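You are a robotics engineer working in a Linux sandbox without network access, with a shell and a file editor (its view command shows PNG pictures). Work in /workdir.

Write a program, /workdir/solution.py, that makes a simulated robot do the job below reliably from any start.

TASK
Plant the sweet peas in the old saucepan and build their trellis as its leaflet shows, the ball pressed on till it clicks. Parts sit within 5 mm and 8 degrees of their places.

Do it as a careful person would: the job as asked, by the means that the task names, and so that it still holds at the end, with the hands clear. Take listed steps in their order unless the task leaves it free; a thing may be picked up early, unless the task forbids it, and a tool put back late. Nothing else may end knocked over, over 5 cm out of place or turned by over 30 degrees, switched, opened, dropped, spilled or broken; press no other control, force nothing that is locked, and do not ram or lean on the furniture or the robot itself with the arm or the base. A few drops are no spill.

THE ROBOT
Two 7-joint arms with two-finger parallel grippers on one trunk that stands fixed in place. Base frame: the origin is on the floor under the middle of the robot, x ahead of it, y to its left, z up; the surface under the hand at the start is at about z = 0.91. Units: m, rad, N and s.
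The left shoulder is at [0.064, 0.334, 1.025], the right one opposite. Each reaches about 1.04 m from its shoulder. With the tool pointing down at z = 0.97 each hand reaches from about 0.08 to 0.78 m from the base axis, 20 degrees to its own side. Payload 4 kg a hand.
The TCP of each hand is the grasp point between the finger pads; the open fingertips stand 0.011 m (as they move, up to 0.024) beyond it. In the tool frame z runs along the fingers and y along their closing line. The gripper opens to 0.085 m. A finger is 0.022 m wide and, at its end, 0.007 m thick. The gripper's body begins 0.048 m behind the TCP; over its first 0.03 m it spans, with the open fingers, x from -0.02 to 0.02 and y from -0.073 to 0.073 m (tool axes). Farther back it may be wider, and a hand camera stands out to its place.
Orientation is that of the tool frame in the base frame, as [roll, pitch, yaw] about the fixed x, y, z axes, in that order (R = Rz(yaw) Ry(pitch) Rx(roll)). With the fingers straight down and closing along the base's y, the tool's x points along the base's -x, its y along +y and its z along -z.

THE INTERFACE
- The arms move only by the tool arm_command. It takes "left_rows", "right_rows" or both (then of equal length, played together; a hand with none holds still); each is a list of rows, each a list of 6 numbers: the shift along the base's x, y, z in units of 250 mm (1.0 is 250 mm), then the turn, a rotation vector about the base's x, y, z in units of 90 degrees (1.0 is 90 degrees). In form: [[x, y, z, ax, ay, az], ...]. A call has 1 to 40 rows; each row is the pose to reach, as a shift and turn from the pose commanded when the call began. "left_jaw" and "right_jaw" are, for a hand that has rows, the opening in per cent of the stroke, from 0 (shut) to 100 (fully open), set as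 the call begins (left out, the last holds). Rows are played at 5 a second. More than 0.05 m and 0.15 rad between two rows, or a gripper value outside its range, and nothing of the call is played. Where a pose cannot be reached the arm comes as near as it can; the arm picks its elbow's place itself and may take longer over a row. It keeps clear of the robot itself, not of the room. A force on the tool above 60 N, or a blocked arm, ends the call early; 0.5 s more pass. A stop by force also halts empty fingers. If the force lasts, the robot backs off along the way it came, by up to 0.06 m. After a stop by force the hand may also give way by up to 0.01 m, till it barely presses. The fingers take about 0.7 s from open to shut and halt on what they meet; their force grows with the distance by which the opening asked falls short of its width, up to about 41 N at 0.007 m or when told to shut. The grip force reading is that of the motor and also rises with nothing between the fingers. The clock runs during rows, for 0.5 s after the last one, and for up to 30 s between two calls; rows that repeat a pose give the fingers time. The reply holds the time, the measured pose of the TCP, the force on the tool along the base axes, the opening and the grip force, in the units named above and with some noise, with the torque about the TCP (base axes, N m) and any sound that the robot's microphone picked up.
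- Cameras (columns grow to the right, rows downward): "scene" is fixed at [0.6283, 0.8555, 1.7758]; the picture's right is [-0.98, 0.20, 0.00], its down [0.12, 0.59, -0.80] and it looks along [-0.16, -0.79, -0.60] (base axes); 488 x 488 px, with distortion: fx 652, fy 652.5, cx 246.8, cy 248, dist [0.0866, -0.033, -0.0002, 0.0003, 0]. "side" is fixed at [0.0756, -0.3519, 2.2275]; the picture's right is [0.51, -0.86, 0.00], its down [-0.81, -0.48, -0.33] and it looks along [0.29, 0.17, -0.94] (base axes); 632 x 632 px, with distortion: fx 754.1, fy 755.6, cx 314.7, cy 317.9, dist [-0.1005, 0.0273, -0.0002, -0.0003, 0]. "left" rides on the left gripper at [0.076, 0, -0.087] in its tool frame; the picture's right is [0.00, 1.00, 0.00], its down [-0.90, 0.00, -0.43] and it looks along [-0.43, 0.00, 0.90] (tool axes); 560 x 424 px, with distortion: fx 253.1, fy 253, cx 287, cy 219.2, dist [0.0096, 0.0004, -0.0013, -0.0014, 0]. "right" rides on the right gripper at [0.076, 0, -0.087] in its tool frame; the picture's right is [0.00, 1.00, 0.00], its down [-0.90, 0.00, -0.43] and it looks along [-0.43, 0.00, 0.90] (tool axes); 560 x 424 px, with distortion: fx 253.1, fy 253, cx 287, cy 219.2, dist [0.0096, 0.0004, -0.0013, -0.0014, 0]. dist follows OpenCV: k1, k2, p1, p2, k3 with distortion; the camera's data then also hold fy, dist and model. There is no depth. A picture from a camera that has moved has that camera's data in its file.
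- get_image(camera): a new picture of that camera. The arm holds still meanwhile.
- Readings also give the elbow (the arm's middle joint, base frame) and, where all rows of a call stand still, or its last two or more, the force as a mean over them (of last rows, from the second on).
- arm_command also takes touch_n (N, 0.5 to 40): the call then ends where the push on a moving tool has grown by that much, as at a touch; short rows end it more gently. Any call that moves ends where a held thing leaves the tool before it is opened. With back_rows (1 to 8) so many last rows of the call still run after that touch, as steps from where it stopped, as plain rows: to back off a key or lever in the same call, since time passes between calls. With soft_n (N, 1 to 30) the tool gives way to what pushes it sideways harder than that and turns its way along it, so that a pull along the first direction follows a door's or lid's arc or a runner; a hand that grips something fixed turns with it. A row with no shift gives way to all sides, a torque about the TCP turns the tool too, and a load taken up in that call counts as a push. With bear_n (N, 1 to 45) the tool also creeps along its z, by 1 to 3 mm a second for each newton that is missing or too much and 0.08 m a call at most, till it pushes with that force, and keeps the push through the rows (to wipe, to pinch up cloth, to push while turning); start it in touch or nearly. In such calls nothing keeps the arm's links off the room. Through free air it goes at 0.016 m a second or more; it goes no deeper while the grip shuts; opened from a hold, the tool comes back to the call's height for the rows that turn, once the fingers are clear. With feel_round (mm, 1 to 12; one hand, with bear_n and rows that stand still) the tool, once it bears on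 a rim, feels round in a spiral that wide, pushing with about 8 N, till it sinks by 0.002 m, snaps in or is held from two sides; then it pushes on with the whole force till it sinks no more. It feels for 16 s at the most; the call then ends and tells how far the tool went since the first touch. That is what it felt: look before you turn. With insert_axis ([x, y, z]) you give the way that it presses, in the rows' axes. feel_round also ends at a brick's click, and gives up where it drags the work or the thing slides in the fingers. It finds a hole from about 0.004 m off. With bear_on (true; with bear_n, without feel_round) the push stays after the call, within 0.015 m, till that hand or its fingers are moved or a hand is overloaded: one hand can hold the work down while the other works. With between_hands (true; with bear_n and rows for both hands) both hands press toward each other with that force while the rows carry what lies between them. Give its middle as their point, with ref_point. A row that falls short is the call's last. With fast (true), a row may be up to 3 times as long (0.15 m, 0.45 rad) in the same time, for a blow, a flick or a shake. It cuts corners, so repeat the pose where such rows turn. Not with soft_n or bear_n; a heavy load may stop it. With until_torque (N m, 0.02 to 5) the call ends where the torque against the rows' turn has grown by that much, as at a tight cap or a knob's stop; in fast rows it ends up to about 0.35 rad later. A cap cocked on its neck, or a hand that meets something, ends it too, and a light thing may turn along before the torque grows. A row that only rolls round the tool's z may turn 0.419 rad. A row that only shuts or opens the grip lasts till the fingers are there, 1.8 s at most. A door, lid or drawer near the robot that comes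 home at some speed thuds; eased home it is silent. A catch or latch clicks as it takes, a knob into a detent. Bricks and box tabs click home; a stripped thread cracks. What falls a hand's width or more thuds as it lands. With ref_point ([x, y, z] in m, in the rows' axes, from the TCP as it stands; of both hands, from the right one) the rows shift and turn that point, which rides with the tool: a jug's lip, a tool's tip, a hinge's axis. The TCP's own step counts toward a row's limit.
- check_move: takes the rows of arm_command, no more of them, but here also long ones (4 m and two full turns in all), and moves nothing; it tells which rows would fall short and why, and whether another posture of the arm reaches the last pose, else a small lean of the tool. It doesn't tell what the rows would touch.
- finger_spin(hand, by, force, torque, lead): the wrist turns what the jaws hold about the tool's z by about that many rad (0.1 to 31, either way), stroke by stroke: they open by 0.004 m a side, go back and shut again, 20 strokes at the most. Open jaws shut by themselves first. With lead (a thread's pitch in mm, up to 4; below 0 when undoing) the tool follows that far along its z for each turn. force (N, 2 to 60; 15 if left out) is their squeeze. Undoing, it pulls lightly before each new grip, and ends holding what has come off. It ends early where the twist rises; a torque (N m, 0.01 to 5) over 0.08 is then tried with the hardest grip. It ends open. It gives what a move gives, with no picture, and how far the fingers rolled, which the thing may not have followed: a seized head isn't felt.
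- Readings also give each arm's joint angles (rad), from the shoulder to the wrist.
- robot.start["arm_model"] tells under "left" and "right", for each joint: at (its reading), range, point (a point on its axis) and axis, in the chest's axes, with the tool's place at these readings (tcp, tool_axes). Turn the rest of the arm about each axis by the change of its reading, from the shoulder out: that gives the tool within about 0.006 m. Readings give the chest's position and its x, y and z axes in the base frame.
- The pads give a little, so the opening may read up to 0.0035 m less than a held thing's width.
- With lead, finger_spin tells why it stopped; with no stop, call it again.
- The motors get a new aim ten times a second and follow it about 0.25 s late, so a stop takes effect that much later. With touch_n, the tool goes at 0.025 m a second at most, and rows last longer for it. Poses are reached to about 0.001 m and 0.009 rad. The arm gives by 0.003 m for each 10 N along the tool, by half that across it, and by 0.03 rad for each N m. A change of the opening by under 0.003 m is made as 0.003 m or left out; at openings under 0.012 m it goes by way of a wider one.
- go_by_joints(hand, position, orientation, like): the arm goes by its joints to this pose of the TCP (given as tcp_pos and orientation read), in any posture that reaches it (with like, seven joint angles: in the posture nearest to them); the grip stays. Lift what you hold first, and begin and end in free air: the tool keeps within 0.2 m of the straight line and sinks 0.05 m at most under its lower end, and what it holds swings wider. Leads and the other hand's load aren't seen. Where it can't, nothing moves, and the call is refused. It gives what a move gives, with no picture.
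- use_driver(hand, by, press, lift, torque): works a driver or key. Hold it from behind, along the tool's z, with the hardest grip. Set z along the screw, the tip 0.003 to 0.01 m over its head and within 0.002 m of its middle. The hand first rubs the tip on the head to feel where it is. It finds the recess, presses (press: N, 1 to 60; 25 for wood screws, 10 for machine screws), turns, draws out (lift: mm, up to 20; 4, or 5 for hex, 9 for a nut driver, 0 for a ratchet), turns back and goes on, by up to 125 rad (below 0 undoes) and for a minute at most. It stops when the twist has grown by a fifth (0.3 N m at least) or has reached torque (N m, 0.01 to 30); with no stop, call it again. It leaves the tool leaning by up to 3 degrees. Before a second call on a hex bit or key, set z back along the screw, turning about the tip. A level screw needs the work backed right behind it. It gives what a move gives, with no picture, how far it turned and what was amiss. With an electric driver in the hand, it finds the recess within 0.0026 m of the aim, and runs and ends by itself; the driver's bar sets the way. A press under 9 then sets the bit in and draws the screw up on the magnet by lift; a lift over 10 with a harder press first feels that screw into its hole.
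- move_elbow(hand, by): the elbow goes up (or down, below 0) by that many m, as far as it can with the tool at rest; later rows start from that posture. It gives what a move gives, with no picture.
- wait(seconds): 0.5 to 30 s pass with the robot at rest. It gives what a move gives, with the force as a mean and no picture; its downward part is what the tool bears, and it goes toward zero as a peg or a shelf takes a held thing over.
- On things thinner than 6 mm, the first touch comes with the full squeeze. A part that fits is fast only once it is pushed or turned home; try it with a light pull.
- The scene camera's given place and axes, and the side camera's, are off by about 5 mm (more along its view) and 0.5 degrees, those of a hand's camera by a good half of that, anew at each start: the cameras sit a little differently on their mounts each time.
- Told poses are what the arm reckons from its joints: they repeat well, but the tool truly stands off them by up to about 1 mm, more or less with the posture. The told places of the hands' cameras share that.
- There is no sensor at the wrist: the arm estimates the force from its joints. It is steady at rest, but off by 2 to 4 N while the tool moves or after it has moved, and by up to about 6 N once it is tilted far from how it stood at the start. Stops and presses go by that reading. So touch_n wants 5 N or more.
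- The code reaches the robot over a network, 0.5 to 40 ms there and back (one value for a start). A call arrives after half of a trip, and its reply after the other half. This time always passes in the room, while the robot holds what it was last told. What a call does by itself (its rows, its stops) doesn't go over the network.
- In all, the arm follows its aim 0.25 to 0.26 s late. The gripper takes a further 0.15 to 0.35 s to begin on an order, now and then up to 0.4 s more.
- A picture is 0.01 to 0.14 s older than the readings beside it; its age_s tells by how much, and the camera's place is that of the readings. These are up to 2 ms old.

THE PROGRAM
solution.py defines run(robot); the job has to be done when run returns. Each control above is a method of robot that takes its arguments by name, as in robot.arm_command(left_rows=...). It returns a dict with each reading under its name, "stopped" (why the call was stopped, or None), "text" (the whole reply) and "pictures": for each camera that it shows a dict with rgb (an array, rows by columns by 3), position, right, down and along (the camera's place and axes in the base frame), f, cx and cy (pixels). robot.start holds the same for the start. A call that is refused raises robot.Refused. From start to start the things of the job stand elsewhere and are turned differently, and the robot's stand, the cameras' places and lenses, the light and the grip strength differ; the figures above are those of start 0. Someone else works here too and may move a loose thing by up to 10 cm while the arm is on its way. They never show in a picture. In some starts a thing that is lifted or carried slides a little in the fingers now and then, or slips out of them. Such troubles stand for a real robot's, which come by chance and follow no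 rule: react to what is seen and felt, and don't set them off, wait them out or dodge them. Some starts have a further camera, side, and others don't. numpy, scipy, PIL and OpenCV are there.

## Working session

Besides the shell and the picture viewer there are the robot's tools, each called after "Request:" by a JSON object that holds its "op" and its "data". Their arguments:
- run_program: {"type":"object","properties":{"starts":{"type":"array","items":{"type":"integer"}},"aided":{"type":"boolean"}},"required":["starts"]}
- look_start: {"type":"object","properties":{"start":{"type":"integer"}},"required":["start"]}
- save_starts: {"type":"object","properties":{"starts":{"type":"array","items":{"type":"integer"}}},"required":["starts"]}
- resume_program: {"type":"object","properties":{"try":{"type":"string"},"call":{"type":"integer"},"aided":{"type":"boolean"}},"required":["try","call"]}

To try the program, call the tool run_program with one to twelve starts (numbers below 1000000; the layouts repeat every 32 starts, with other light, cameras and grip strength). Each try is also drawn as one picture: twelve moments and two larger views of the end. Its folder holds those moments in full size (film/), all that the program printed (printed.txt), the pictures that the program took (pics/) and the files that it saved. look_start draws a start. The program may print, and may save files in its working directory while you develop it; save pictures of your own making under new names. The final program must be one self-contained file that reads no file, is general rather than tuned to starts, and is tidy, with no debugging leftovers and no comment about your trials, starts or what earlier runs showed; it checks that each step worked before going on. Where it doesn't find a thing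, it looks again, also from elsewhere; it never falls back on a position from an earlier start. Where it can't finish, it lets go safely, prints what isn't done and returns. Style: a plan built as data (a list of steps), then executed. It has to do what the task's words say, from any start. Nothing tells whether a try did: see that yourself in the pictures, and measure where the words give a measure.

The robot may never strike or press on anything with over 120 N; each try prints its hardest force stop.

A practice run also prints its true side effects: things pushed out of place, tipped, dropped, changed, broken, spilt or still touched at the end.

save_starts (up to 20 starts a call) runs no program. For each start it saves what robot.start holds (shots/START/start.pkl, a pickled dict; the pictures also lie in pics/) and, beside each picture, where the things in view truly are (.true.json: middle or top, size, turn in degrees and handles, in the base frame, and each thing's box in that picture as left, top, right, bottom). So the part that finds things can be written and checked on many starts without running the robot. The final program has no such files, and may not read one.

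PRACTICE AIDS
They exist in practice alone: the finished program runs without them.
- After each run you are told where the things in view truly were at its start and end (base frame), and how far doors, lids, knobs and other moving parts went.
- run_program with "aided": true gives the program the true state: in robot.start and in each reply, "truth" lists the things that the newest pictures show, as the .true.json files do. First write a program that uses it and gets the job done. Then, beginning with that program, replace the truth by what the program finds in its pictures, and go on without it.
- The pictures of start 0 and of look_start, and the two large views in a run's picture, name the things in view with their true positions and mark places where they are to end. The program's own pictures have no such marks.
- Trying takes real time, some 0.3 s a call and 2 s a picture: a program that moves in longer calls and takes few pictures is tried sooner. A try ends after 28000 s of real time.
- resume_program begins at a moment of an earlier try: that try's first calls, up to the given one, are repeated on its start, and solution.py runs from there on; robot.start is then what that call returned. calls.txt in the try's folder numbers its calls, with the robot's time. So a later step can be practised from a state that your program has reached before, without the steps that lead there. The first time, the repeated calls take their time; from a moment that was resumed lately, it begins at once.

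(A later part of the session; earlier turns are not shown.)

Request:
{"op": "run_program", "data": {"starts": [352,224,384,416,289,385,417,419,451,402,405,407], "aided": true}}

```text
start 352: the program ran to its end; ended at 624 s after 445 calls; force stops 0; side effects: none; picture: runs/053_start352/film.png
truly, at the start (base frame, m): old red saucepan middle [0.496, -0.034, 0.962], turned -85.0 degrees; white trellis hoop middle [0.315, -0.342, 0.918], turned 177.0 degrees; sweet pea seedling middle [0.304, -0.021, 0.951], turned -93.0 degrees; blue trellis hoop middle [0.561, 0.131, 0.918], turned -73.0 degrees; sweet pea seedling middle [0.334, -0.111, 0.951], turned -55.0 degrees; beaded cane middle [0.477, -0.391, 1.06], turned -77.0 degrees; sweet pea label middle [0.487, -0.44, 0.962], turned -77.0 degrees; sweet pea seedling middle [0.33, -0.203, 0.951], turned -175.0 degrees; beaded cane middle [0.466, -0.342, 1.06], turned -77.0 degrees; beaded cane middle [0.455, -0.293, 1.06], turned -77.0 degrees; green trellis dome middle [0.34, 0.119, 0.948], turned -83.0 degrees; yellow ball finial middle [0.265, -0.224, 0.925], turned -154.0 degrees; cane rack middle [0.471, -0.366, 0.93], turned -77.0 degrees
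truly, at the end (base frame, m): old red saucepan middle [0.496, -0.034, 0.962], turned -85.0 degrees; white trellis hoop middle [0.504, -0.099, 1.156], turned -85.0 degrees; sweet pea seedling middle [0.461, -0.104, 0.991], turned -119.0 degrees; blue trellis hoop middle [0.504, -0.099, 1.083], turned -84.0 degrees; sweet pea seedling middle [0.518, -0.064, 0.991], turned -55.0 degrees; beaded cane middle [0.474, -0.157, 1.07], turned -55.0 degrees; sweet pea label middle [0.44, -0.141, 0.998], turned -84.0 degrees; sweet pea seedling middle [0.525, -0.131, 0.991], turned -173.0 degrees; beaded cane middle [0.465, -0.047, 1.07], turned -24.0 degrees; beaded cane middle [0.565, -0.094, 1.07], turned -35.0 degrees; green trellis dome middle [0.494, -0.113, 1.237], turned 155.0 degrees; yellow ball finial middle [0.501, -0.099, 1.283], turned -159.0 degrees
Step 'set the dome on the canes': the dome has slid in the fingers.
All steps are done.

start 224: the program ran to its end; ended at 631 s after 442 calls; force stops 0; side effects: none; picture: runs/053_start224/film.png
truly, at the start (base frame, m): old red saucepan middle [0.496, -0.034, 0.962], turned -85.0 degrees; white trellis hoop middle [0.315, -0.343, 0.918], turned 177.0 degrees; sweet pea seedling middle [0.304, -0.021, 0.951], turned -93.0 degrees; blue trellis hoop middle [0.561, 0.131, 0.918], turned -73.0 degrees; sweet pea seedling middle [0.334, -0.111, 0.951], turned -55.0 degrees; beaded cane middle [0.477, -0.391, 1.06], turned -77.0 degrees; sweet pea label middle [0.487, -0.44, 0.962], turned -78.0 degrees; sweet pea seedling middle [0.33, -0.203, 0.951], turned -175.0 degrees; beaded cane middle [0.466, -0.342, 1.06], turned -77.0 degrees; beaded cane middle [0.455, -0.293, 1.06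], turned -77.0 degrees; green trellis dome middle [0.34, 0.119, 0.948], turned -83.0 degrees; yellow ball finial middle [0.265, -0.224, 0.925], turned -154.0 degrees; cane rack middle [0.471, -0.366, 0.93], turned -78.0 degrees; trellis leaflet middle [0.766, -0.06, 1.043], turned -90.0 degrees; small pink saucer middle [0.602, 0.33, 0.919], turned -90.0 degrees; bare succulent middle [0.722, 0.27, 0.945], turned -90.0 degrees
truly, at the end (base frame, m): old red saucepan middle [0.496, -0.034, 0.962], turned -85.0 degrees; white trellis hoop middle [0.504, -0.099, 1.156], turned -85.0 degrees; sweet pea seedling middle [0.463, -0.103, 0.991], turned -116.0 degrees; blue trellis hoop middle [0.503, -0.101, 1.083], turned -84.0 degrees; sweet pea seedling middle [0.52, -0.064, 0.991], turned -62.0 degrees; beaded cane middle [0.474, -0.157, 1.07], turned -56.0 degrees; sweet pea label middle [0.44, -0.141, 0.998], turned -83.0 degrees; sweet pea seedling middle [0.525, -0.132, 0.991], turned -169.0 degrees; beaded cane middle [0.465, -0.047, 1.07], turned -24.0 degrees; beaded cane middle [0.565, -0.094, 1.07], turned -39.0 degrees; green trellis dome middle [0.494, -0.114, 1.237], turned 155.0 degrees; yellow ball finial middle [0.501, -0.099, 1.283], turned 171.0 degrees
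Step 'slide on the white hoop': the white hoop has slid in the fingers.
All steps are done.

start 384: the program ran to its end; ended at 645 s after 439 calls; force stops 0; side effects: none; picture: runs/053_start384/film.png
truly, at the start (base frame, m): old red saucepan middle [0.496, -0.034, 0.962], turned -85.0 degrees; white trellis hoop middle [0.315, -0.343, 0.918], turned 177.0 degrees; sweet pea seedling middle [0.304, -0.021, 0.951], turned -93.0 degrees; blue trellis hoop middle [0.561, 0.131, 0.918], turned -73.0 degrees; sweet pea seedling middle [0.334, -0.111, 0.951], turned -55.0 degrees; beaded cane middle [0.477, -0.391, 1.06], turned -77.0 degrees; sweet pea label middle [0.487, -0.44, 0.962], turned -78.0 degrees; sweet pea seedling middle [0.33, -0.203, 0.951], turned -175.0 degrees; beaded cane middle [0.466, -0.342, 1.06], turned -77.0 degrees; beaded cane middle [0.455, -0.293, 1.06], turned -77.0 degrees; green trellis dome middle [0.34, 0.119, 0.948], turned -83.0 degrees; yellow ball finial middle [0.265, -0.224, 0.925], turned -154.0 degrees; cane rack middle [0.471, -0.366, 0.93], turned -78.0 degrees; trellis leaflet middle [0.766, -0.06, 1.043], turned -90.0 degrees; small pink saucer middle [0.602, 0.33, 0.919], turned -90.0 degrees
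truly, at the end (base frame, m): old red saucepan middle [0.496, -0.034, 0.962], turned -85.0 degrees; white trellis hoop middle [0.503, -0.099, 1.156], turned -85.0 degrees; sweet pea seedling middle [0.461, -0.102, 0.991], turned -116.0 degrees; blue trellis hoop middle [0.503, -0.1, 1.083], turned -85.0 degrees; sweet pea seedling middle [0.518, -0.064, 0.991], turned -71.0 degrees; beaded cane middle [0.474, -0.157, 1.07], turned -55.0 degrees; sweet pea label middle [0.441, -0.141, 0.998], turned -83.0 degrees; sweet pea seedling middle [0.525, -0.132, 0.991], turned -170.0 degrees; beaded cane middle [0.465, -0.047, 1.07], turned -25.0 degrees; beaded cane middle [0.565, -0.094, 1.07], turned -40.0 degrees; green trellis dome middle [0.494, -0.114, 1.237], turned 155.0 degrees; yellow ball finial middle [0.501, -0.1, 1.283], turned 179.0 degrees
All steps are done.

start 416: the program ran to its end; ended at 959 s after 649 calls; force stops 0; side effects: none; picture: runs/053_start416/film.png
truly, at the start (base frame, m): old red saucepan middle [0.496, -0.034, 0.962], turned -85.0 degrees; white trellis hoop middle [0.315, -0.343, 0.918], turned 177.0 degrees; sweet pea seedling middle [0.304, -0.021, 0.951], turned -93.0 degrees; blue trellis hoop middle [0.561, 0.131, 0.918], turned -73.0 degrees; sweet pea seedling middle [0.334, -0.111, 0.951], turned -55.0 degrees; beaded cane middle [0.477, -0.391, 1.06], turned -77.0 degrees; sweet pea label middle [0.487, -0.44, 0.962], turned -78.0 degrees; sweet pea seedling middle [0.33, -0.203, 0.951], turned -175.0 degrees; beaded cane middle [0.466, -0.342, 1.06], turned -77.0 degrees; beaded cane middle [0.455, -0.293, 1.06], turned -77.0 degrees; green trellis dome middle [0.34, 0.119, 0.948],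 turned -83.0 degrees; yellow ball finial middle [0.265, -0.224, 0.925], turned -154.0 degrees; cane rack middle [0.471, -0.366, 0.93], turned -78.0 degrees; trellis leaflet middle [0.766, -0.06, 1.043], turned -90.0 degrees
truly, at the end (base frame, m): old red saucepan middle [0.496, -0.034, 0.962], turned -85.0 degrees; white trellis hoop middle [0.5, -0.097, 1.156], turned 35.0 degrees; sweet pea seedling middle [0.462, -0.102, 0.991], turned -119.0 degrees; blue trellis hoop middle [0.503, -0.098, 1.083], turned -85.0 degrees; sweet pea seedling middle [0.517, -0.063, 0.991], turned -65.0 degrees; beaded cane middle [0.474, -0.157, 1.07], turned -57.0 degrees; sweet pea label middle [0.441, -0.141, 0.998], turned -83.0 degrees; sweet pea seedling middle [0.524, -0.132, 0.991], turned -174.0 degrees; beaded cane middle [0.465, -0.047, 1.07], turned -25.0 degrees; beaded cane middle [0.565, -0.094, 1.07], turned -42.0 degrees; green trellis dome middle [0.495, -0.113, 1.237], turned 155.0 degrees; yellow ball finial middle [0.502, -0.099, 1.283], turned -178.0 degrees
Step 'stand the label in its slot': the label has turned in the fingers.
Step 'stand the label in its slot': the saucepan needed another look.
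Step 'stand the label in its slot': the label cannot be put there as it is held.
The label has slipped out of the fingers.
The white hoop is not where it was; looking for it.
All steps are done.

start 289: the program ran to its end; ended at 707 s after 535 calls; force stops 0; side effects: none; picture: runs/053_start289/film.png
truly, at the start (base frame, m): old red saucepan middle [0.509, -0.08, 0.962], turned -91.0 degrees; white trellis hoop middle [0.411, -0.407, 0.918], turned 79.0 degrees; sweet pea seedling middle [0.357, -0.07, 0.951], turned -90.0 degrees; blue trellis hoop middle [0.629, 0.061, 0.918], turned -92.0 degrees; sweet pea seedling middle [0.338, -0.134, 0.951], turned -82.0 degrees; beaded cane middle [0.569, -0.445, 1.06], turned -87.0 degrees; sweet pea label middle [0.572, -0.494, 0.962], turned -87.0 degrees; sweet pea seedling middle [0.362, -0.271, 0.951], turned -3.0 degrees; beaded cane middle [0.566, -0.395, 1.06], turned -87.0 degrees; beaded cane middle [0.564, -0.345, 1.06], turned -87.0 degrees; green trellis dome middle [0.472, 0.115, 0.948], turned -86.0 degrees; yellow ball finial middle [0.455, -0.285, 0.925], turned 39.0 degrees; cane rack middle [0.567, -0.42, 0.93], turned -87.0 degrees; small pink saucer middle [0.652, 0.28, 0.919], turned -90.0 degrees; trellis leaflet middle [0.816, -0.11, 1.043], turned -90.0 degrees; bare succulent middle [0.772, 0.22, 0.945], turned -90.0 degrees
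truly, at the end (base frame, m): old red saucepan middle [0.509, -0.08, 0.962], turned -91.0 degrees; white trellis hoop middle [0.508, -0.147, 1.156], turned 149.0 degrees; sweet pea seedling middle [0.528, -0.111, 0.991], turned -106.0 degrees; blue trellis hoop middle [0.513, -0.145, 1.083], turned -90.0 degrees; sweet pea seedling middle [0.527, -0.181, 0.991], turned -112.0 degrees; beaded cane middle [0.476, -0.2, 1.07], turned -75.0 degrees; sweet pea label middle [0.445, -0.181, 0.997], turned -89.0 degrees; sweet pea seedling middle [0.468, -0.146, 0.991], turned 0.0 degrees; beaded cane middle [0.478, -0.09, 1.07], turned -30.0 degrees; beaded cane middle [0.573, -0.146, 1.07], turned -61.0 degrees; green trellis dome middle [0.525, -0.145, 1.237], turned -91.0 degrees; yellow ball finial middle [0.509, -0.145, 1.283], turned -166.0 degrees
Step 'stand the label in its slot': the label has turned in the fingers.
Step 'stand the label in its slot': the saucepan is not found again.
Step 'stand the label in its slot': the label has slid in the fingers.
All steps are done.

start 385: the program ran to its end; ended at 602 s after 436 calls; force stops 0; side effects: none; picture: runs/053_start385/film.png
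truly, at the start (base frame, m): old red saucepan middle [0.51, -0.08, 0.962], turned -91.0 degrees; white trellis hoop middle [0.411, -0.407, 0.918], turned 79.0 degrees; sweet pea seedling middle [0.357, -0.07, 0.951], turned -90.0 degrees; blue trellis hoop middle [0.629, 0.061, 0.918], turned -92.0 degrees; sweet pea seedling middle [0.338, -0.134, 0.951], turned -82.0 degrees; beaded cane middle [0.569, -0.444, 1.06], turned -87.0 degrees; sweet pea label middle [0.572, -0.494, 0.962], turned -87.0 degrees; sweet pea seedling middle [0.362, -0.27, 0.951], turned -3.0 degrees; beaded cane middle [0.566, -0.395, 1.06], turned -87.0 degrees; beaded cane middle [0.564, -0.345, 1.06], turned -87.0 degrees; green trellis dome middle [0.472, 0.115, 0.948], turned -86.0 degrees; yellow ball finial middle [0.455, -0.285, 0.925], turned 39.0 degrees; cane rack middle [0.568, -0.419, 0.93], turned -87.0 degrees; small pink saucer middle [0.652, 0.28, 0.919], turned -90.0 degrees; bare succulent middle [0.772, 0.22, 0.945], turned -90.0 degrees; trellis leaflet middle [0.816, -0.11, 1.043], turned -90.0 degrees
truly, at the end (base frame, m): old red saucepan middle [0.509, -0.08, 0.962], turned -91.0 degrees; white trellis hoop middle [0.508, -0.147, 1.156], turned 149.0 degrees; sweet pea seedling middle [0.529, -0.111, 0.991], turned -106.0 degrees; blue trellis hoop middle [0.512, -0.147, 1.083], turned -91.0 degrees; sweet pea seedling middle [0.528, -0.18, 0.991], turned -95.0 degrees; beaded cane middle [0.476, -0.201, 1.07], turned -59.0 degrees; sweet pea label middle [0.444, -0.18, 0.997], turned -91.0 degrees; sweet pea seedling middle [0.467, -0.144, 0.991], turned 14.0 degrees; beaded cane middle [0.477, -0.09, 1.07], turned -45.0 degrees; beaded cane middle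 [0.573, -0.146, 1.07], turned -59.0 degrees; green trellis dome middle [0.525, -0.146, 1.237], turned -91.0 degrees; yellow ball finial middle [0.509, -0.146, 1.283], turned -162.0 degrees
The white hoop is not where it was; looking for it.
All steps are done.

start 417: the program ran to its end; ended at 614 s after 437 calls; force stops 0; side effects: none; picture: runs/053_start417/film.png
truly, at the start (base frame, m): old red saucepan middle [0.509, -0.08, 0.962], turned -91.0 degrees; white trellis hoop middle [0.411, -0.407, 0.918], turned 79.0 degrees; sweet pea seedling middle [0.357, -0.07, 0.951], turned -90.0 degrees; blue trellis hoop middle [0.629, 0.061, 0.918], turned -92.0 degrees; sweet pea seedling middle [0.338, -0.134, 0.951], turned -82.0 degrees; beaded cane middle [0.569, -0.445, 1.06], turned -87.0 degrees; sweet pea label middle [0.572, -0.494, 0.962], turned -87.0 degrees; sweet pea seedling middle [0.362, -0.271, 0.951], turned -3.0 degrees; beaded cane middle [0.566, -0.395, 1.06], turned -87.0 degrees; beaded cane middle [0.564, -0.345, 1.06], turned -87.0 degrees; green trellis dome middle [0.472, 0.115, 0.948], turned -86.0 degrees; yellow ball finial middle [0.455, -0.285, 0.925], turned 39.0 degrees; cane rack middle [0.567, -0.42, 0.93], turned -87.0 degrees; trellis leaflet middle [0.816, -0.11, 1.043], turned -90.0 degrees; small pink saucer middle [0.652, 0.28, 0.919], turned -90.0 degrees
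truly, at the end (base frame, m): old red saucepan middle [0.509, -0.08, 0.962], turned -91.0 degrees; white trellis hoop middle [0.508, -0.147, 1.156], turned 149.0 degrees; sweet pea seedling middle [0.529, -0.112, 0.991], turned -113.0 degrees; blue trellis hoop middle [0.506, -0.149, 1.083], turned 149.0 degrees; sweet pea seedling middle [0.529, -0.18, 0.991], turned -96.0 degrees; beaded cane middle [0.476, -0.201, 1.07], turned -61.0 degrees; sweet pea label middle [0.446, -0.181, 0.998], turned -91.0 degrees; sweet pea seedling middle [0.469, -0.143, 0.991], turned 5.0 degrees; beaded cane middle [0.477, -0.09, 1.07], turned -45.0 degrees; beaded cane middle [0.573, -0.146, 1.07], turned -61.0 degrees; green trellis dome middle [0.525, -0.145, 1.237], turned -91.0 degrees; yellow ball finial middle [0.509, -0.145, 1.283], turned -166.0 degrees
All steps are done.

start 419: the program ran to its end; ended at 636 s after 440 calls; force stops 0; side effects: none; picture: runs/053_start419/film.png
truly, at the start (base frame, m): old red saucepan middle [0.502, -0.125, 0.962], turned -90.0 degrees; white trellis hoop middle [0.422, -0.47, 0.918], turned -4.0 degrees; sweet pea seedling middle [0.351, -0.118, 0.951], turned -86.0 degrees; blue trellis hoop middle [0.61, -0.015, 0.918], turned -85.0 degrees; sweet pea seedling middle [0.327, -0.217, 0.951], turned -157.0 degrees; beaded cane middle [0.592, -0.47, 1.06], turned -69.0 degrees; sweet pea label middle [0.61, -0.516, 0.962], turned -69.0 degrees; sweet pea seedling middle [0.36, -0.3, 0.951], turned -1.0 degrees; beaded cane middle [0.575, -0.423, 1.06], turned -69.0 degrees; beaded cane middle [0.557, -0.376, 1.06], turned -69.0 degrees; green trellis dome middle [0.447, 0.062, 0.948], turned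 -81.0 degrees; yellow ball finial middle [0.471, -0.323, 0.925], turned -20.0 degrees; cane rack middle [0.583, -0.446, 0.93], turned -69.0 degrees
truly, at the end (base frame, m): old red saucepan middle [0.502, -0.125, 0.962], turned -90.0 degrees; white trellis hoop middle [0.501, -0.192, 1.156], turned 150.0 degrees; sweet pea seedling middle [0.522, -0.154, 0.991], turned -112.0 degrees; blue trellis hoop middle [0.506, -0.19, 1.083], turned -90.0 degrees; sweet pea seedling middle [0.522, -0.226, 0.991], turned -174.0 degrees; beaded cane middle [0.47, -0.245, 1.07], turned -45.0 degrees; sweet pea label middle [0.438, -0.226, 0.997], turned -90.0 degrees; sweet pea seedling middle [0.463, -0.19, 0.991], turned 15.0 degrees; beaded cane middle [0.47, -0.135, 1.07], turned -30.0 degrees; beaded cane middle [0.566, -0.19, 1.07], turned -45.0 degrees; green trellis dome middle [0.518, -0.19, 1.237], turned -91.0 degrees; yellow ball finial middle [0.502, -0.19, 1.283], turned -126.0 degrees
All steps are done.

start 451: the program ran to its end; ended at 600 s after 437 calls; force stops 0; side effects: none; picture: runs/053_start451/film.png
truly, at the start (base frame, m): old red saucepan middle [0.502, -0.125, 0.962], turned -90.0 degrees; white trellis hoop middle [0.422, -0.47, 0.918], turned -4.0 degrees; sweet pea seedling middle [0.351, -0.118, 0.951], turned -86.0 degrees; blue trellis hoop middle [0.61, -0.015, 0.918], turned -85.0 degrees; sweet pea seedling middle [0.327, -0.217, 0.951], turned -157.0 degrees; beaded cane middle [0.592, -0.47, 1.06], turned -69.0 degrees; sweet pea label middle [0.61, -0.516, 0.962], turned -69.0 degrees; sweet pea seedling middle [0.36, -0.3, 0.951], turned -1.0 degrees; beaded cane middle [0.575, -0.423,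 1.06], turned -69.0 degrees; beaded cane middle [0.557, -0.376, 1.06], turned -69.0 degrees; green trellis dome middle [0.447, 0.062, 0.948], turned -81.0 degrees; yellow ball finial middle [0.471, -0.323, 0.925], turned -20.0 degrees; cane rack middle [0.583, -0.446, 0.93], turned -69.0 degrees; small pink saucer middle [0.652, 0.23, 0.919], turned -90.0 degrees; trellis leaflet middle [0.816, -0.16, 1.043], turned -90.0 degrees; bare succulent middle [0.772, 0.17, 0.945], turned -90.0 degrees
truly, at the end (base frame, m): old red saucepan middle [0.502, -0.125, 0.962], turned -90.0 degrees; white trellis hoop middle [0.501, -0.192, 1.156], turned 150.0 degrees; sweet pea seedling middle [0.521, -0.156, 0.991], turned -104.0 degrees; blue trellis hoop middle [0.505, -0.19, 1.083], turned -91.0 degrees; sweet pea seedling middle [0.522, -0.226, 0.991], turned -176.0 degrees; beaded cane middle [0.47, -0.245, 1.07], turned -45.0 degrees; sweet pea label middle [0.437, -0.227, 0.998], turned -89.0 degrees; sweet pea seedling middle [0.461, -0.19, 0.991], turned 11.0 degrees; beaded cane middle [0.47, -0.134, 1.07], turned -30.0 degrees; beaded cane middle [0.566, -0.19, 1.07], turned -46.0 degrees; green trellis dome middle [0.518, -0.189, 1.237], turned -91.0 degrees; yellow ball finial middle [0.502, -0.189, 1.283], turned -111.0 degrees
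All steps are done.

start 402: the program ran to its end; ended at 622 s after 430 calls; force stops 0; side effects: none; picture: runs/053_start402/film.png
truly, at the start (base frame, m): old red saucepan middle [0.452, -0.025, 0.962], turned -90.0 degrees; white trellis hoop middle [0.345, -0.286, 0.918], turned -92.0 degrees; sweet pea seedling middle [0.285, -0.078, 0.951], turned 38.0 degrees; blue trellis hoop middle [0.527, 0.161, 0.918], turned -75.0 degrees; sweet pea seedling middle [0.609, -0.092, 0.951], turned -57.0 degrees; beaded cane middle [0.519, -0.359, 1.06], turned -91.0 degrees; sweet pea label middle [0.518, -0.409, 0.962], turned -91.0 degrees; sweet pea seedling middle [0.324, -0.167, 0.951], turned 3.0 degrees; beaded cane middle [0.519, -0.309, 1.06], turned -91.0 degrees; beaded cane middle [0.52, -0.259, 1.06], turned -91.0 degrees; green trellis dome middle [0.335, 0.126, 0.948], turned -91.0 degrees; yellow ball finial middle [0.606, -0.332, 0.925], turned 119.0 degrees; trellis leaflet middle [0.766, -0.06, 1.043], turned -90.0 degrees; cane rack middle [0.519, -0.334, 0.93], turned -91.0 degrees; small pink saucer middle [0.602, 0.33, 0.919], turned -90.0 degrees; bare succulent middle [0.722, 0.27, 0.945], turned -90.0 degrees
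truly, at the end (base frame, m): old red saucepan middle [0.452, -0.025, 0.962], turned -90.0 degrees; white trellis hoop middle [0.451, -0.092, 1.156], turned 150.0 degrees; sweet pea seedling middle [0.413, -0.089, 0.991], turned 18.0 degrees; blue trellis hoop middle [0.456, -0.091, 1.083], turned -89.0 degrees; sweet pea seedling middle [0.471, -0.125, 0.991], turned -47.0 degrees; beaded cane middle [0.42, -0.146, 1.07], turned -75.0 degrees; sweet pea label middle [0.388, -0.126, 0.998], turned -90.0 degrees; sweet pea seedling middle [0.473, -0.056, 0.991], turned 1.0 degrees; beaded cane middle [0.42, -0.035, 1.07], turned -60.0 degrees; beaded cane middle [0.516, -0.09, 1.07], turned -60.0 degrees; green trellis dome middle [0.468, -0.09, 1.237], turned -90.0 degrees; yellow ball finial middle [0.452, -0.09, 1.283], turned -118.0 degrees
All steps are done.

start 405: the program ran to its end; ended at 648 s after 447 calls; force stops 0; side effects: none; picture: runs/053_start405/film.png
truly, at the start (base frame, m): old red saucepan middle [0.502, -0.075, 0.962], turned -90.0 degrees; white trellis hoop middle [0.371, -0.367, 0.918], turned 174.0 degrees; sweet pea seedling middle [0.362, -0.071, 0.951], turned -92.0 degrees; blue trellis hoop middle [0.611, 0.108, 0.918], turned -78.0 degrees; sweet pea seedling middle [0.643, -0.257, 0.951], turned -111.0 degrees; beaded cane middle [0.524, -0.437, 1.06], turned -99.0 degrees; sweet pea label middle [0.516, -0.486, 0.962], turned -99.0 degrees; sweet pea seedling middle [0.644, -0.334, 0.951], turned -145.0 degrees; beaded cane middle [0.532, -0.388, 1.06], turned -99.0 degrees; beaded cane middle [0.54, -0.338, 1.06], turned -99.0 degrees; green trellis dome middle [0.392, 0.063, 0.948], turned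 -88.0 degrees; yellow ball finial middle [0.332, -0.225, 0.925], turned 77.0 degrees; cane rack middle [0.528, -0.412, 0.93], turned -99.0 degrees; trellis leaflet middle [0.816, -0.11, 1.043], turned -90.0 degrees; small pink saucer middle [0.652, 0.28, 0.919], turned -90.0 degrees
truly, at the end (base frame, m): old red saucepan middle [0.502, -0.075, 0.962], turned -90.0 degrees; white trellis hoop middle [0.504, -0.14, 1.156], turned -90.0 degrees; sweet pea seedling middle [0.521, -0.107, 0.991], turned -106.0 degrees; blue trellis hoop middle [0.505, -0.14, 1.083], turned -90.0 degrees; sweet pea seedling middle [0.521, -0.175, 0.991], turned -97.0 degrees; beaded cane middle [0.47, -0.195, 1.07], turned -74.0 degrees; sweet pea label middle [0.438, -0.176, 0.997], turned -93.0 degrees; sweet pea seedling middle [0.462, -0.14, 0.991], turned -123.0 degrees; beaded cane middle [0.47, -0.085, 1.07], turned -56.0 degrees; beaded cane middle [0.566, -0.14, 1.07], turned -76.0 degrees; green trellis dome middle [0.493, -0.153, 1.237], turned 149.0 degrees; yellow ball finial middle [0.501, -0.14, 1.283], turned -128.0 degrees
Step 'set the dome on the canes': the dome has slid in the fingers.
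All steps are done.

start 407: the program ran to its end; ended at 609 s after 436 calls; force stops 0; side effects: none; picture: runs/053_start407/film.png
truly, at the start (base frame, m): old red saucepan middle [0.456, -0.022, 0.962], turned -89.0 degrees; white trellis hoop middle [0.327, -0.401, 0.918], turned -88.0 degrees; sweet pea seedling middle [0.307, -0.043, 0.951], turned 3.0 degrees; blue trellis hoop middle [0.546, 0.099, 0.918], turned -99.0 degrees; sweet pea seedling middle [0.362, -0.218, 0.951], turned 105.0 degrees; beaded cane middle [0.494, -0.386, 1.06], turned -107.0 degrees; sweet pea label middle [0.479, -0.434, 0.962], turned -107.0 degrees; sweet pea seedling middle [0.304, -0.156, 0.951], turned 9.0 degrees; beaded cane middle [0.509, -0.339, 1.06], turned -107.0 degrees; beaded cane middle [0.524, -0.291, 1.06], turned -107.0 degrees; green trellis dome middle [0.35, 0.107, 0.948], turned -94.0 degrees; yellow ball finial middle [0.275, -0.099, 0.925], turned 174.0 degrees; cane rack middle [0.502, -0.362, 0.93], turned -107.0 degrees; small pink saucer middle [0.602, 0.33, 0.919], turned -90.0 degrees
truly, at the end (base frame, m): old red saucepan middle [0.456, -0.022, 0.962], turned -89.0 degrees; white trellis hoop middle [0.456, -0.085, 1.156], turned 30.0 degrees; sweet pea seedling middle [0.477, -0.051, 0.991], turned -14.0 degrees; blue trellis hoop middle [0.46, -0.088, 1.083], turned -89.0 degrees; sweet pea seedling middle [0.478, -0.122, 0.991], turned 106.0 degrees; beaded cane middle [0.426, -0.142, 1.07], turned -73.0 degrees; sweet pea label middle [0.393, -0.124, 0.998], turned -90.0 degrees; sweet pea seedling middle [0.417, -0.088, 0.991], turned 14.0 degrees; beaded cane middle [0.425, -0.031, 1.07], turned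 -44.0 degrees; beaded cane middle [0.521, -0.086, 1.07], turned -75.0 degrees; green trellis dome middle [0.473, -0.086, 1.237], turned -90.0 degrees; yellow ball finial middle [0.457, -0.086, 1.283], turned -147.0 degrees
All steps are done.
```

```bash
cd /workdir; ls tmp | head -80; cat tmp/drysum.sh; wc -l tmp/f1.txt tmp/f2.txt; pgrep -af pert.py; wc -l src/*
```

```text
a.png
arm0.py
b.png
build.sh
cam.py
cc.py
cc2.py
cc3.py
col.py
crop.py
dev.py
dev_backup.py
diag.py
drift.pkl
drift.py
dry.sh
drysum.sh
dur.pkl
dur.py
e1.py
e2.py
e3.py
e30.py
e31.py
e32.py
e33.py
e34.py
e35.py
e36.py
e37.py
e38.py
e39.py
e4.py
e40.py
e41.py
e42.py
e43.py
e44.py
e45.py
e46.py
e47.py
e5.py
e50.py
e51.py
e52.py
e53.py
e54.py
e6.py
e60.py
e61.py
e62.py
e63.py
ed.py
extra_drops.py
extra_edge.py
extra_label.py
extra_trap.py
f1.txt
f2.txt
fa.py
fake.py
gaps.py
griperr.py
hs.py
hs2.py
hs3.py
kin.py
l147.py
l147b.py
l147c.py
l289.py
ld.py
le.py
le2.py
le3.py
le4.py
lf.py
lg.py
lg2.py
lg3.py
cd /workdir/tmp; grep -h "==\|total\|TROUBLE\|aside 1\|lee 0\.\|!!\|Step\|Error\|left out\|second" f1.txt f2.txt | sed 's/  */ /g; s/wall.*//' | cut -c1-170 | paste -sd' ' | sed 's/== /\n/g' | cut -c1-330 | sort -n
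  170 tmp/f1.txt
  180 tmp/f2.txt
  350 total
   106 src/a_geometry.py
   124 src/b_shapes.py
   312 src/c_vision.py
   136 src/d_arm.py
    85 src/e_room.py
   376 src/f_mover.py
   163 src/g_plan.py
   313 src/h_eyes.py
   519 src/i_job.py
   132 src/z_dev.py
  2266 total
```

```bash
cd /workdir; bash tmp/drysum.sh; cat tmp/pert.py | head -60
```

```text
100 total sim 475 
101 total sim 464 
102 total sim 443 
103 total sim 438 
104 total sim 467 
105 total sim 428 
106 total sim 474 
107 total sim 457 
108 total sim 459 
109 total sim 452 
110 total sim 463 
111 total sim 466 
112  Step 'stand the label in its slot': no grip fits the label. Error IndexError('list index out of range') ['<module>', 'carry_out', 'attempt', 'take', 'choose', 'choose'] 
113 slide on the blue hoop [left aside 0 lee 0.002 w 0.0244 tilt 50 cost 0.0] total sim 505 
114 total sim 485 
115 total sim 480 
116 total sim 450 
117 total sim 464 
118 slide on the blue hoop [left aside 1 lee 0 w 0.007 tilt 20 cost 1.0] [right aside 0 lee 0 w 0.0244 tilt 50 cost 0.0] total sim 529 
119 total sim 460 
120 total sim 474 
121 total sim 472 
122 total sim 452 
123 total sim 477 
124 total sim 453 
125 total sim 492 
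126 
127 total sim 432 
129
"""dry runs on shuffled layouts: pert.py SEED..."""
import fake
from gaps import *
RULES={'saucepan':(0.015,4,0,0.29,0.07,0.1),'rack':(0.025,12,0.018,0.026,0.015,0.15),'blue':(0.02,15,0,0.4,0.014,0.1),'white':(0.025,180,0.03,0.002,0.1,-0.008),
       'dome':(0.02,10,0.008,0.4,0.1,0.02),'ball':(0.05,180,0.019,0.025,0.018,-0.004),'seedling':(0.035,180,0.021,0.16,0.0,-0.007)}
def shuffled(seed):
    n=seed%28; F,G=setup(n); fr=groups(n); rnd=np.random.default_rng(seed); R=G.room
    items=[[k,f] for k in SH for f in fr.get(k,[])]; rack0=fr['rack'][0]
    for it in items*2:
        k=it[0]; sh,yw,near,wall,back,front=RULES[k]
        for _ in range(60):
            c=pose(place(it[1],SH[k].middle)); f=pose((*rnd.uniform(-sh,sh,2)*0.7,0))@c@turn(Z,rnd.uniform(-yw,yw)*0.7)@inverse(c)@it[1]; p=place(f,SH[k].sparse)
            if p[:,1].min()-R.wall<wall or R.back-p[:,0].max()<back or p[:,0].min()-R.back+TABLE_DEPTH<front: continue
            ok=True
            for o in items:
                if o is it: continue
                q=place(o[1],SH[o[0]].sparse); need=max(near,RULES[o[0]][2])
                ok&=(cKDTree(p[:,:2]).query(q[:,:2])[0].min()>need) if need else cKDTree(p).query(q)[0].min()>0.008
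            if ok: it[1]=f; break
    out=collections.defaultdict(list)
    for k,f in items: out[k].append(f)
    M=out['rack'][0]@inverse(rack0); out['cane']=[M@f for f in fr['cane']]; out['label']=[M@f for f in fr['label']]
    def find(thing,*a,**k):
        if thing.frame is None:
            l=out.get(thing.name.split()[0])
            if l: thing.frame=l.pop()
            else: G.room.things.remove(thing); [st.parts.remove(thing) for st in G.steps if thing in st.parts]
        return True
    G.eyes.find=G.eyes.spot=find; G.room.wall+=0.002
    return F,G
if __name__=='__main__':
  sol.print=lambda *a:print('   ',*a)
  for n in map(int,sys.argv[1:]):
    F,G=shuffled(n); print(f'== {n}')
    try:
        G.eyes.survey()
        for st in G.steps:
            if not [p for p in st.parts if not p.placed]: continue
            G.carry_out(st); print(f'{st.name:30s}',*G.log); G.log.clear()
        G.clear_away(); print('total sim',round(F.t))
    except Trouble as e: print('TROUBLE',e,*G.log[-2:])
    except Exception as e: print('Error',repr(e),[f.name for f in traceback.extract_tb(e.__traceback__)])
```

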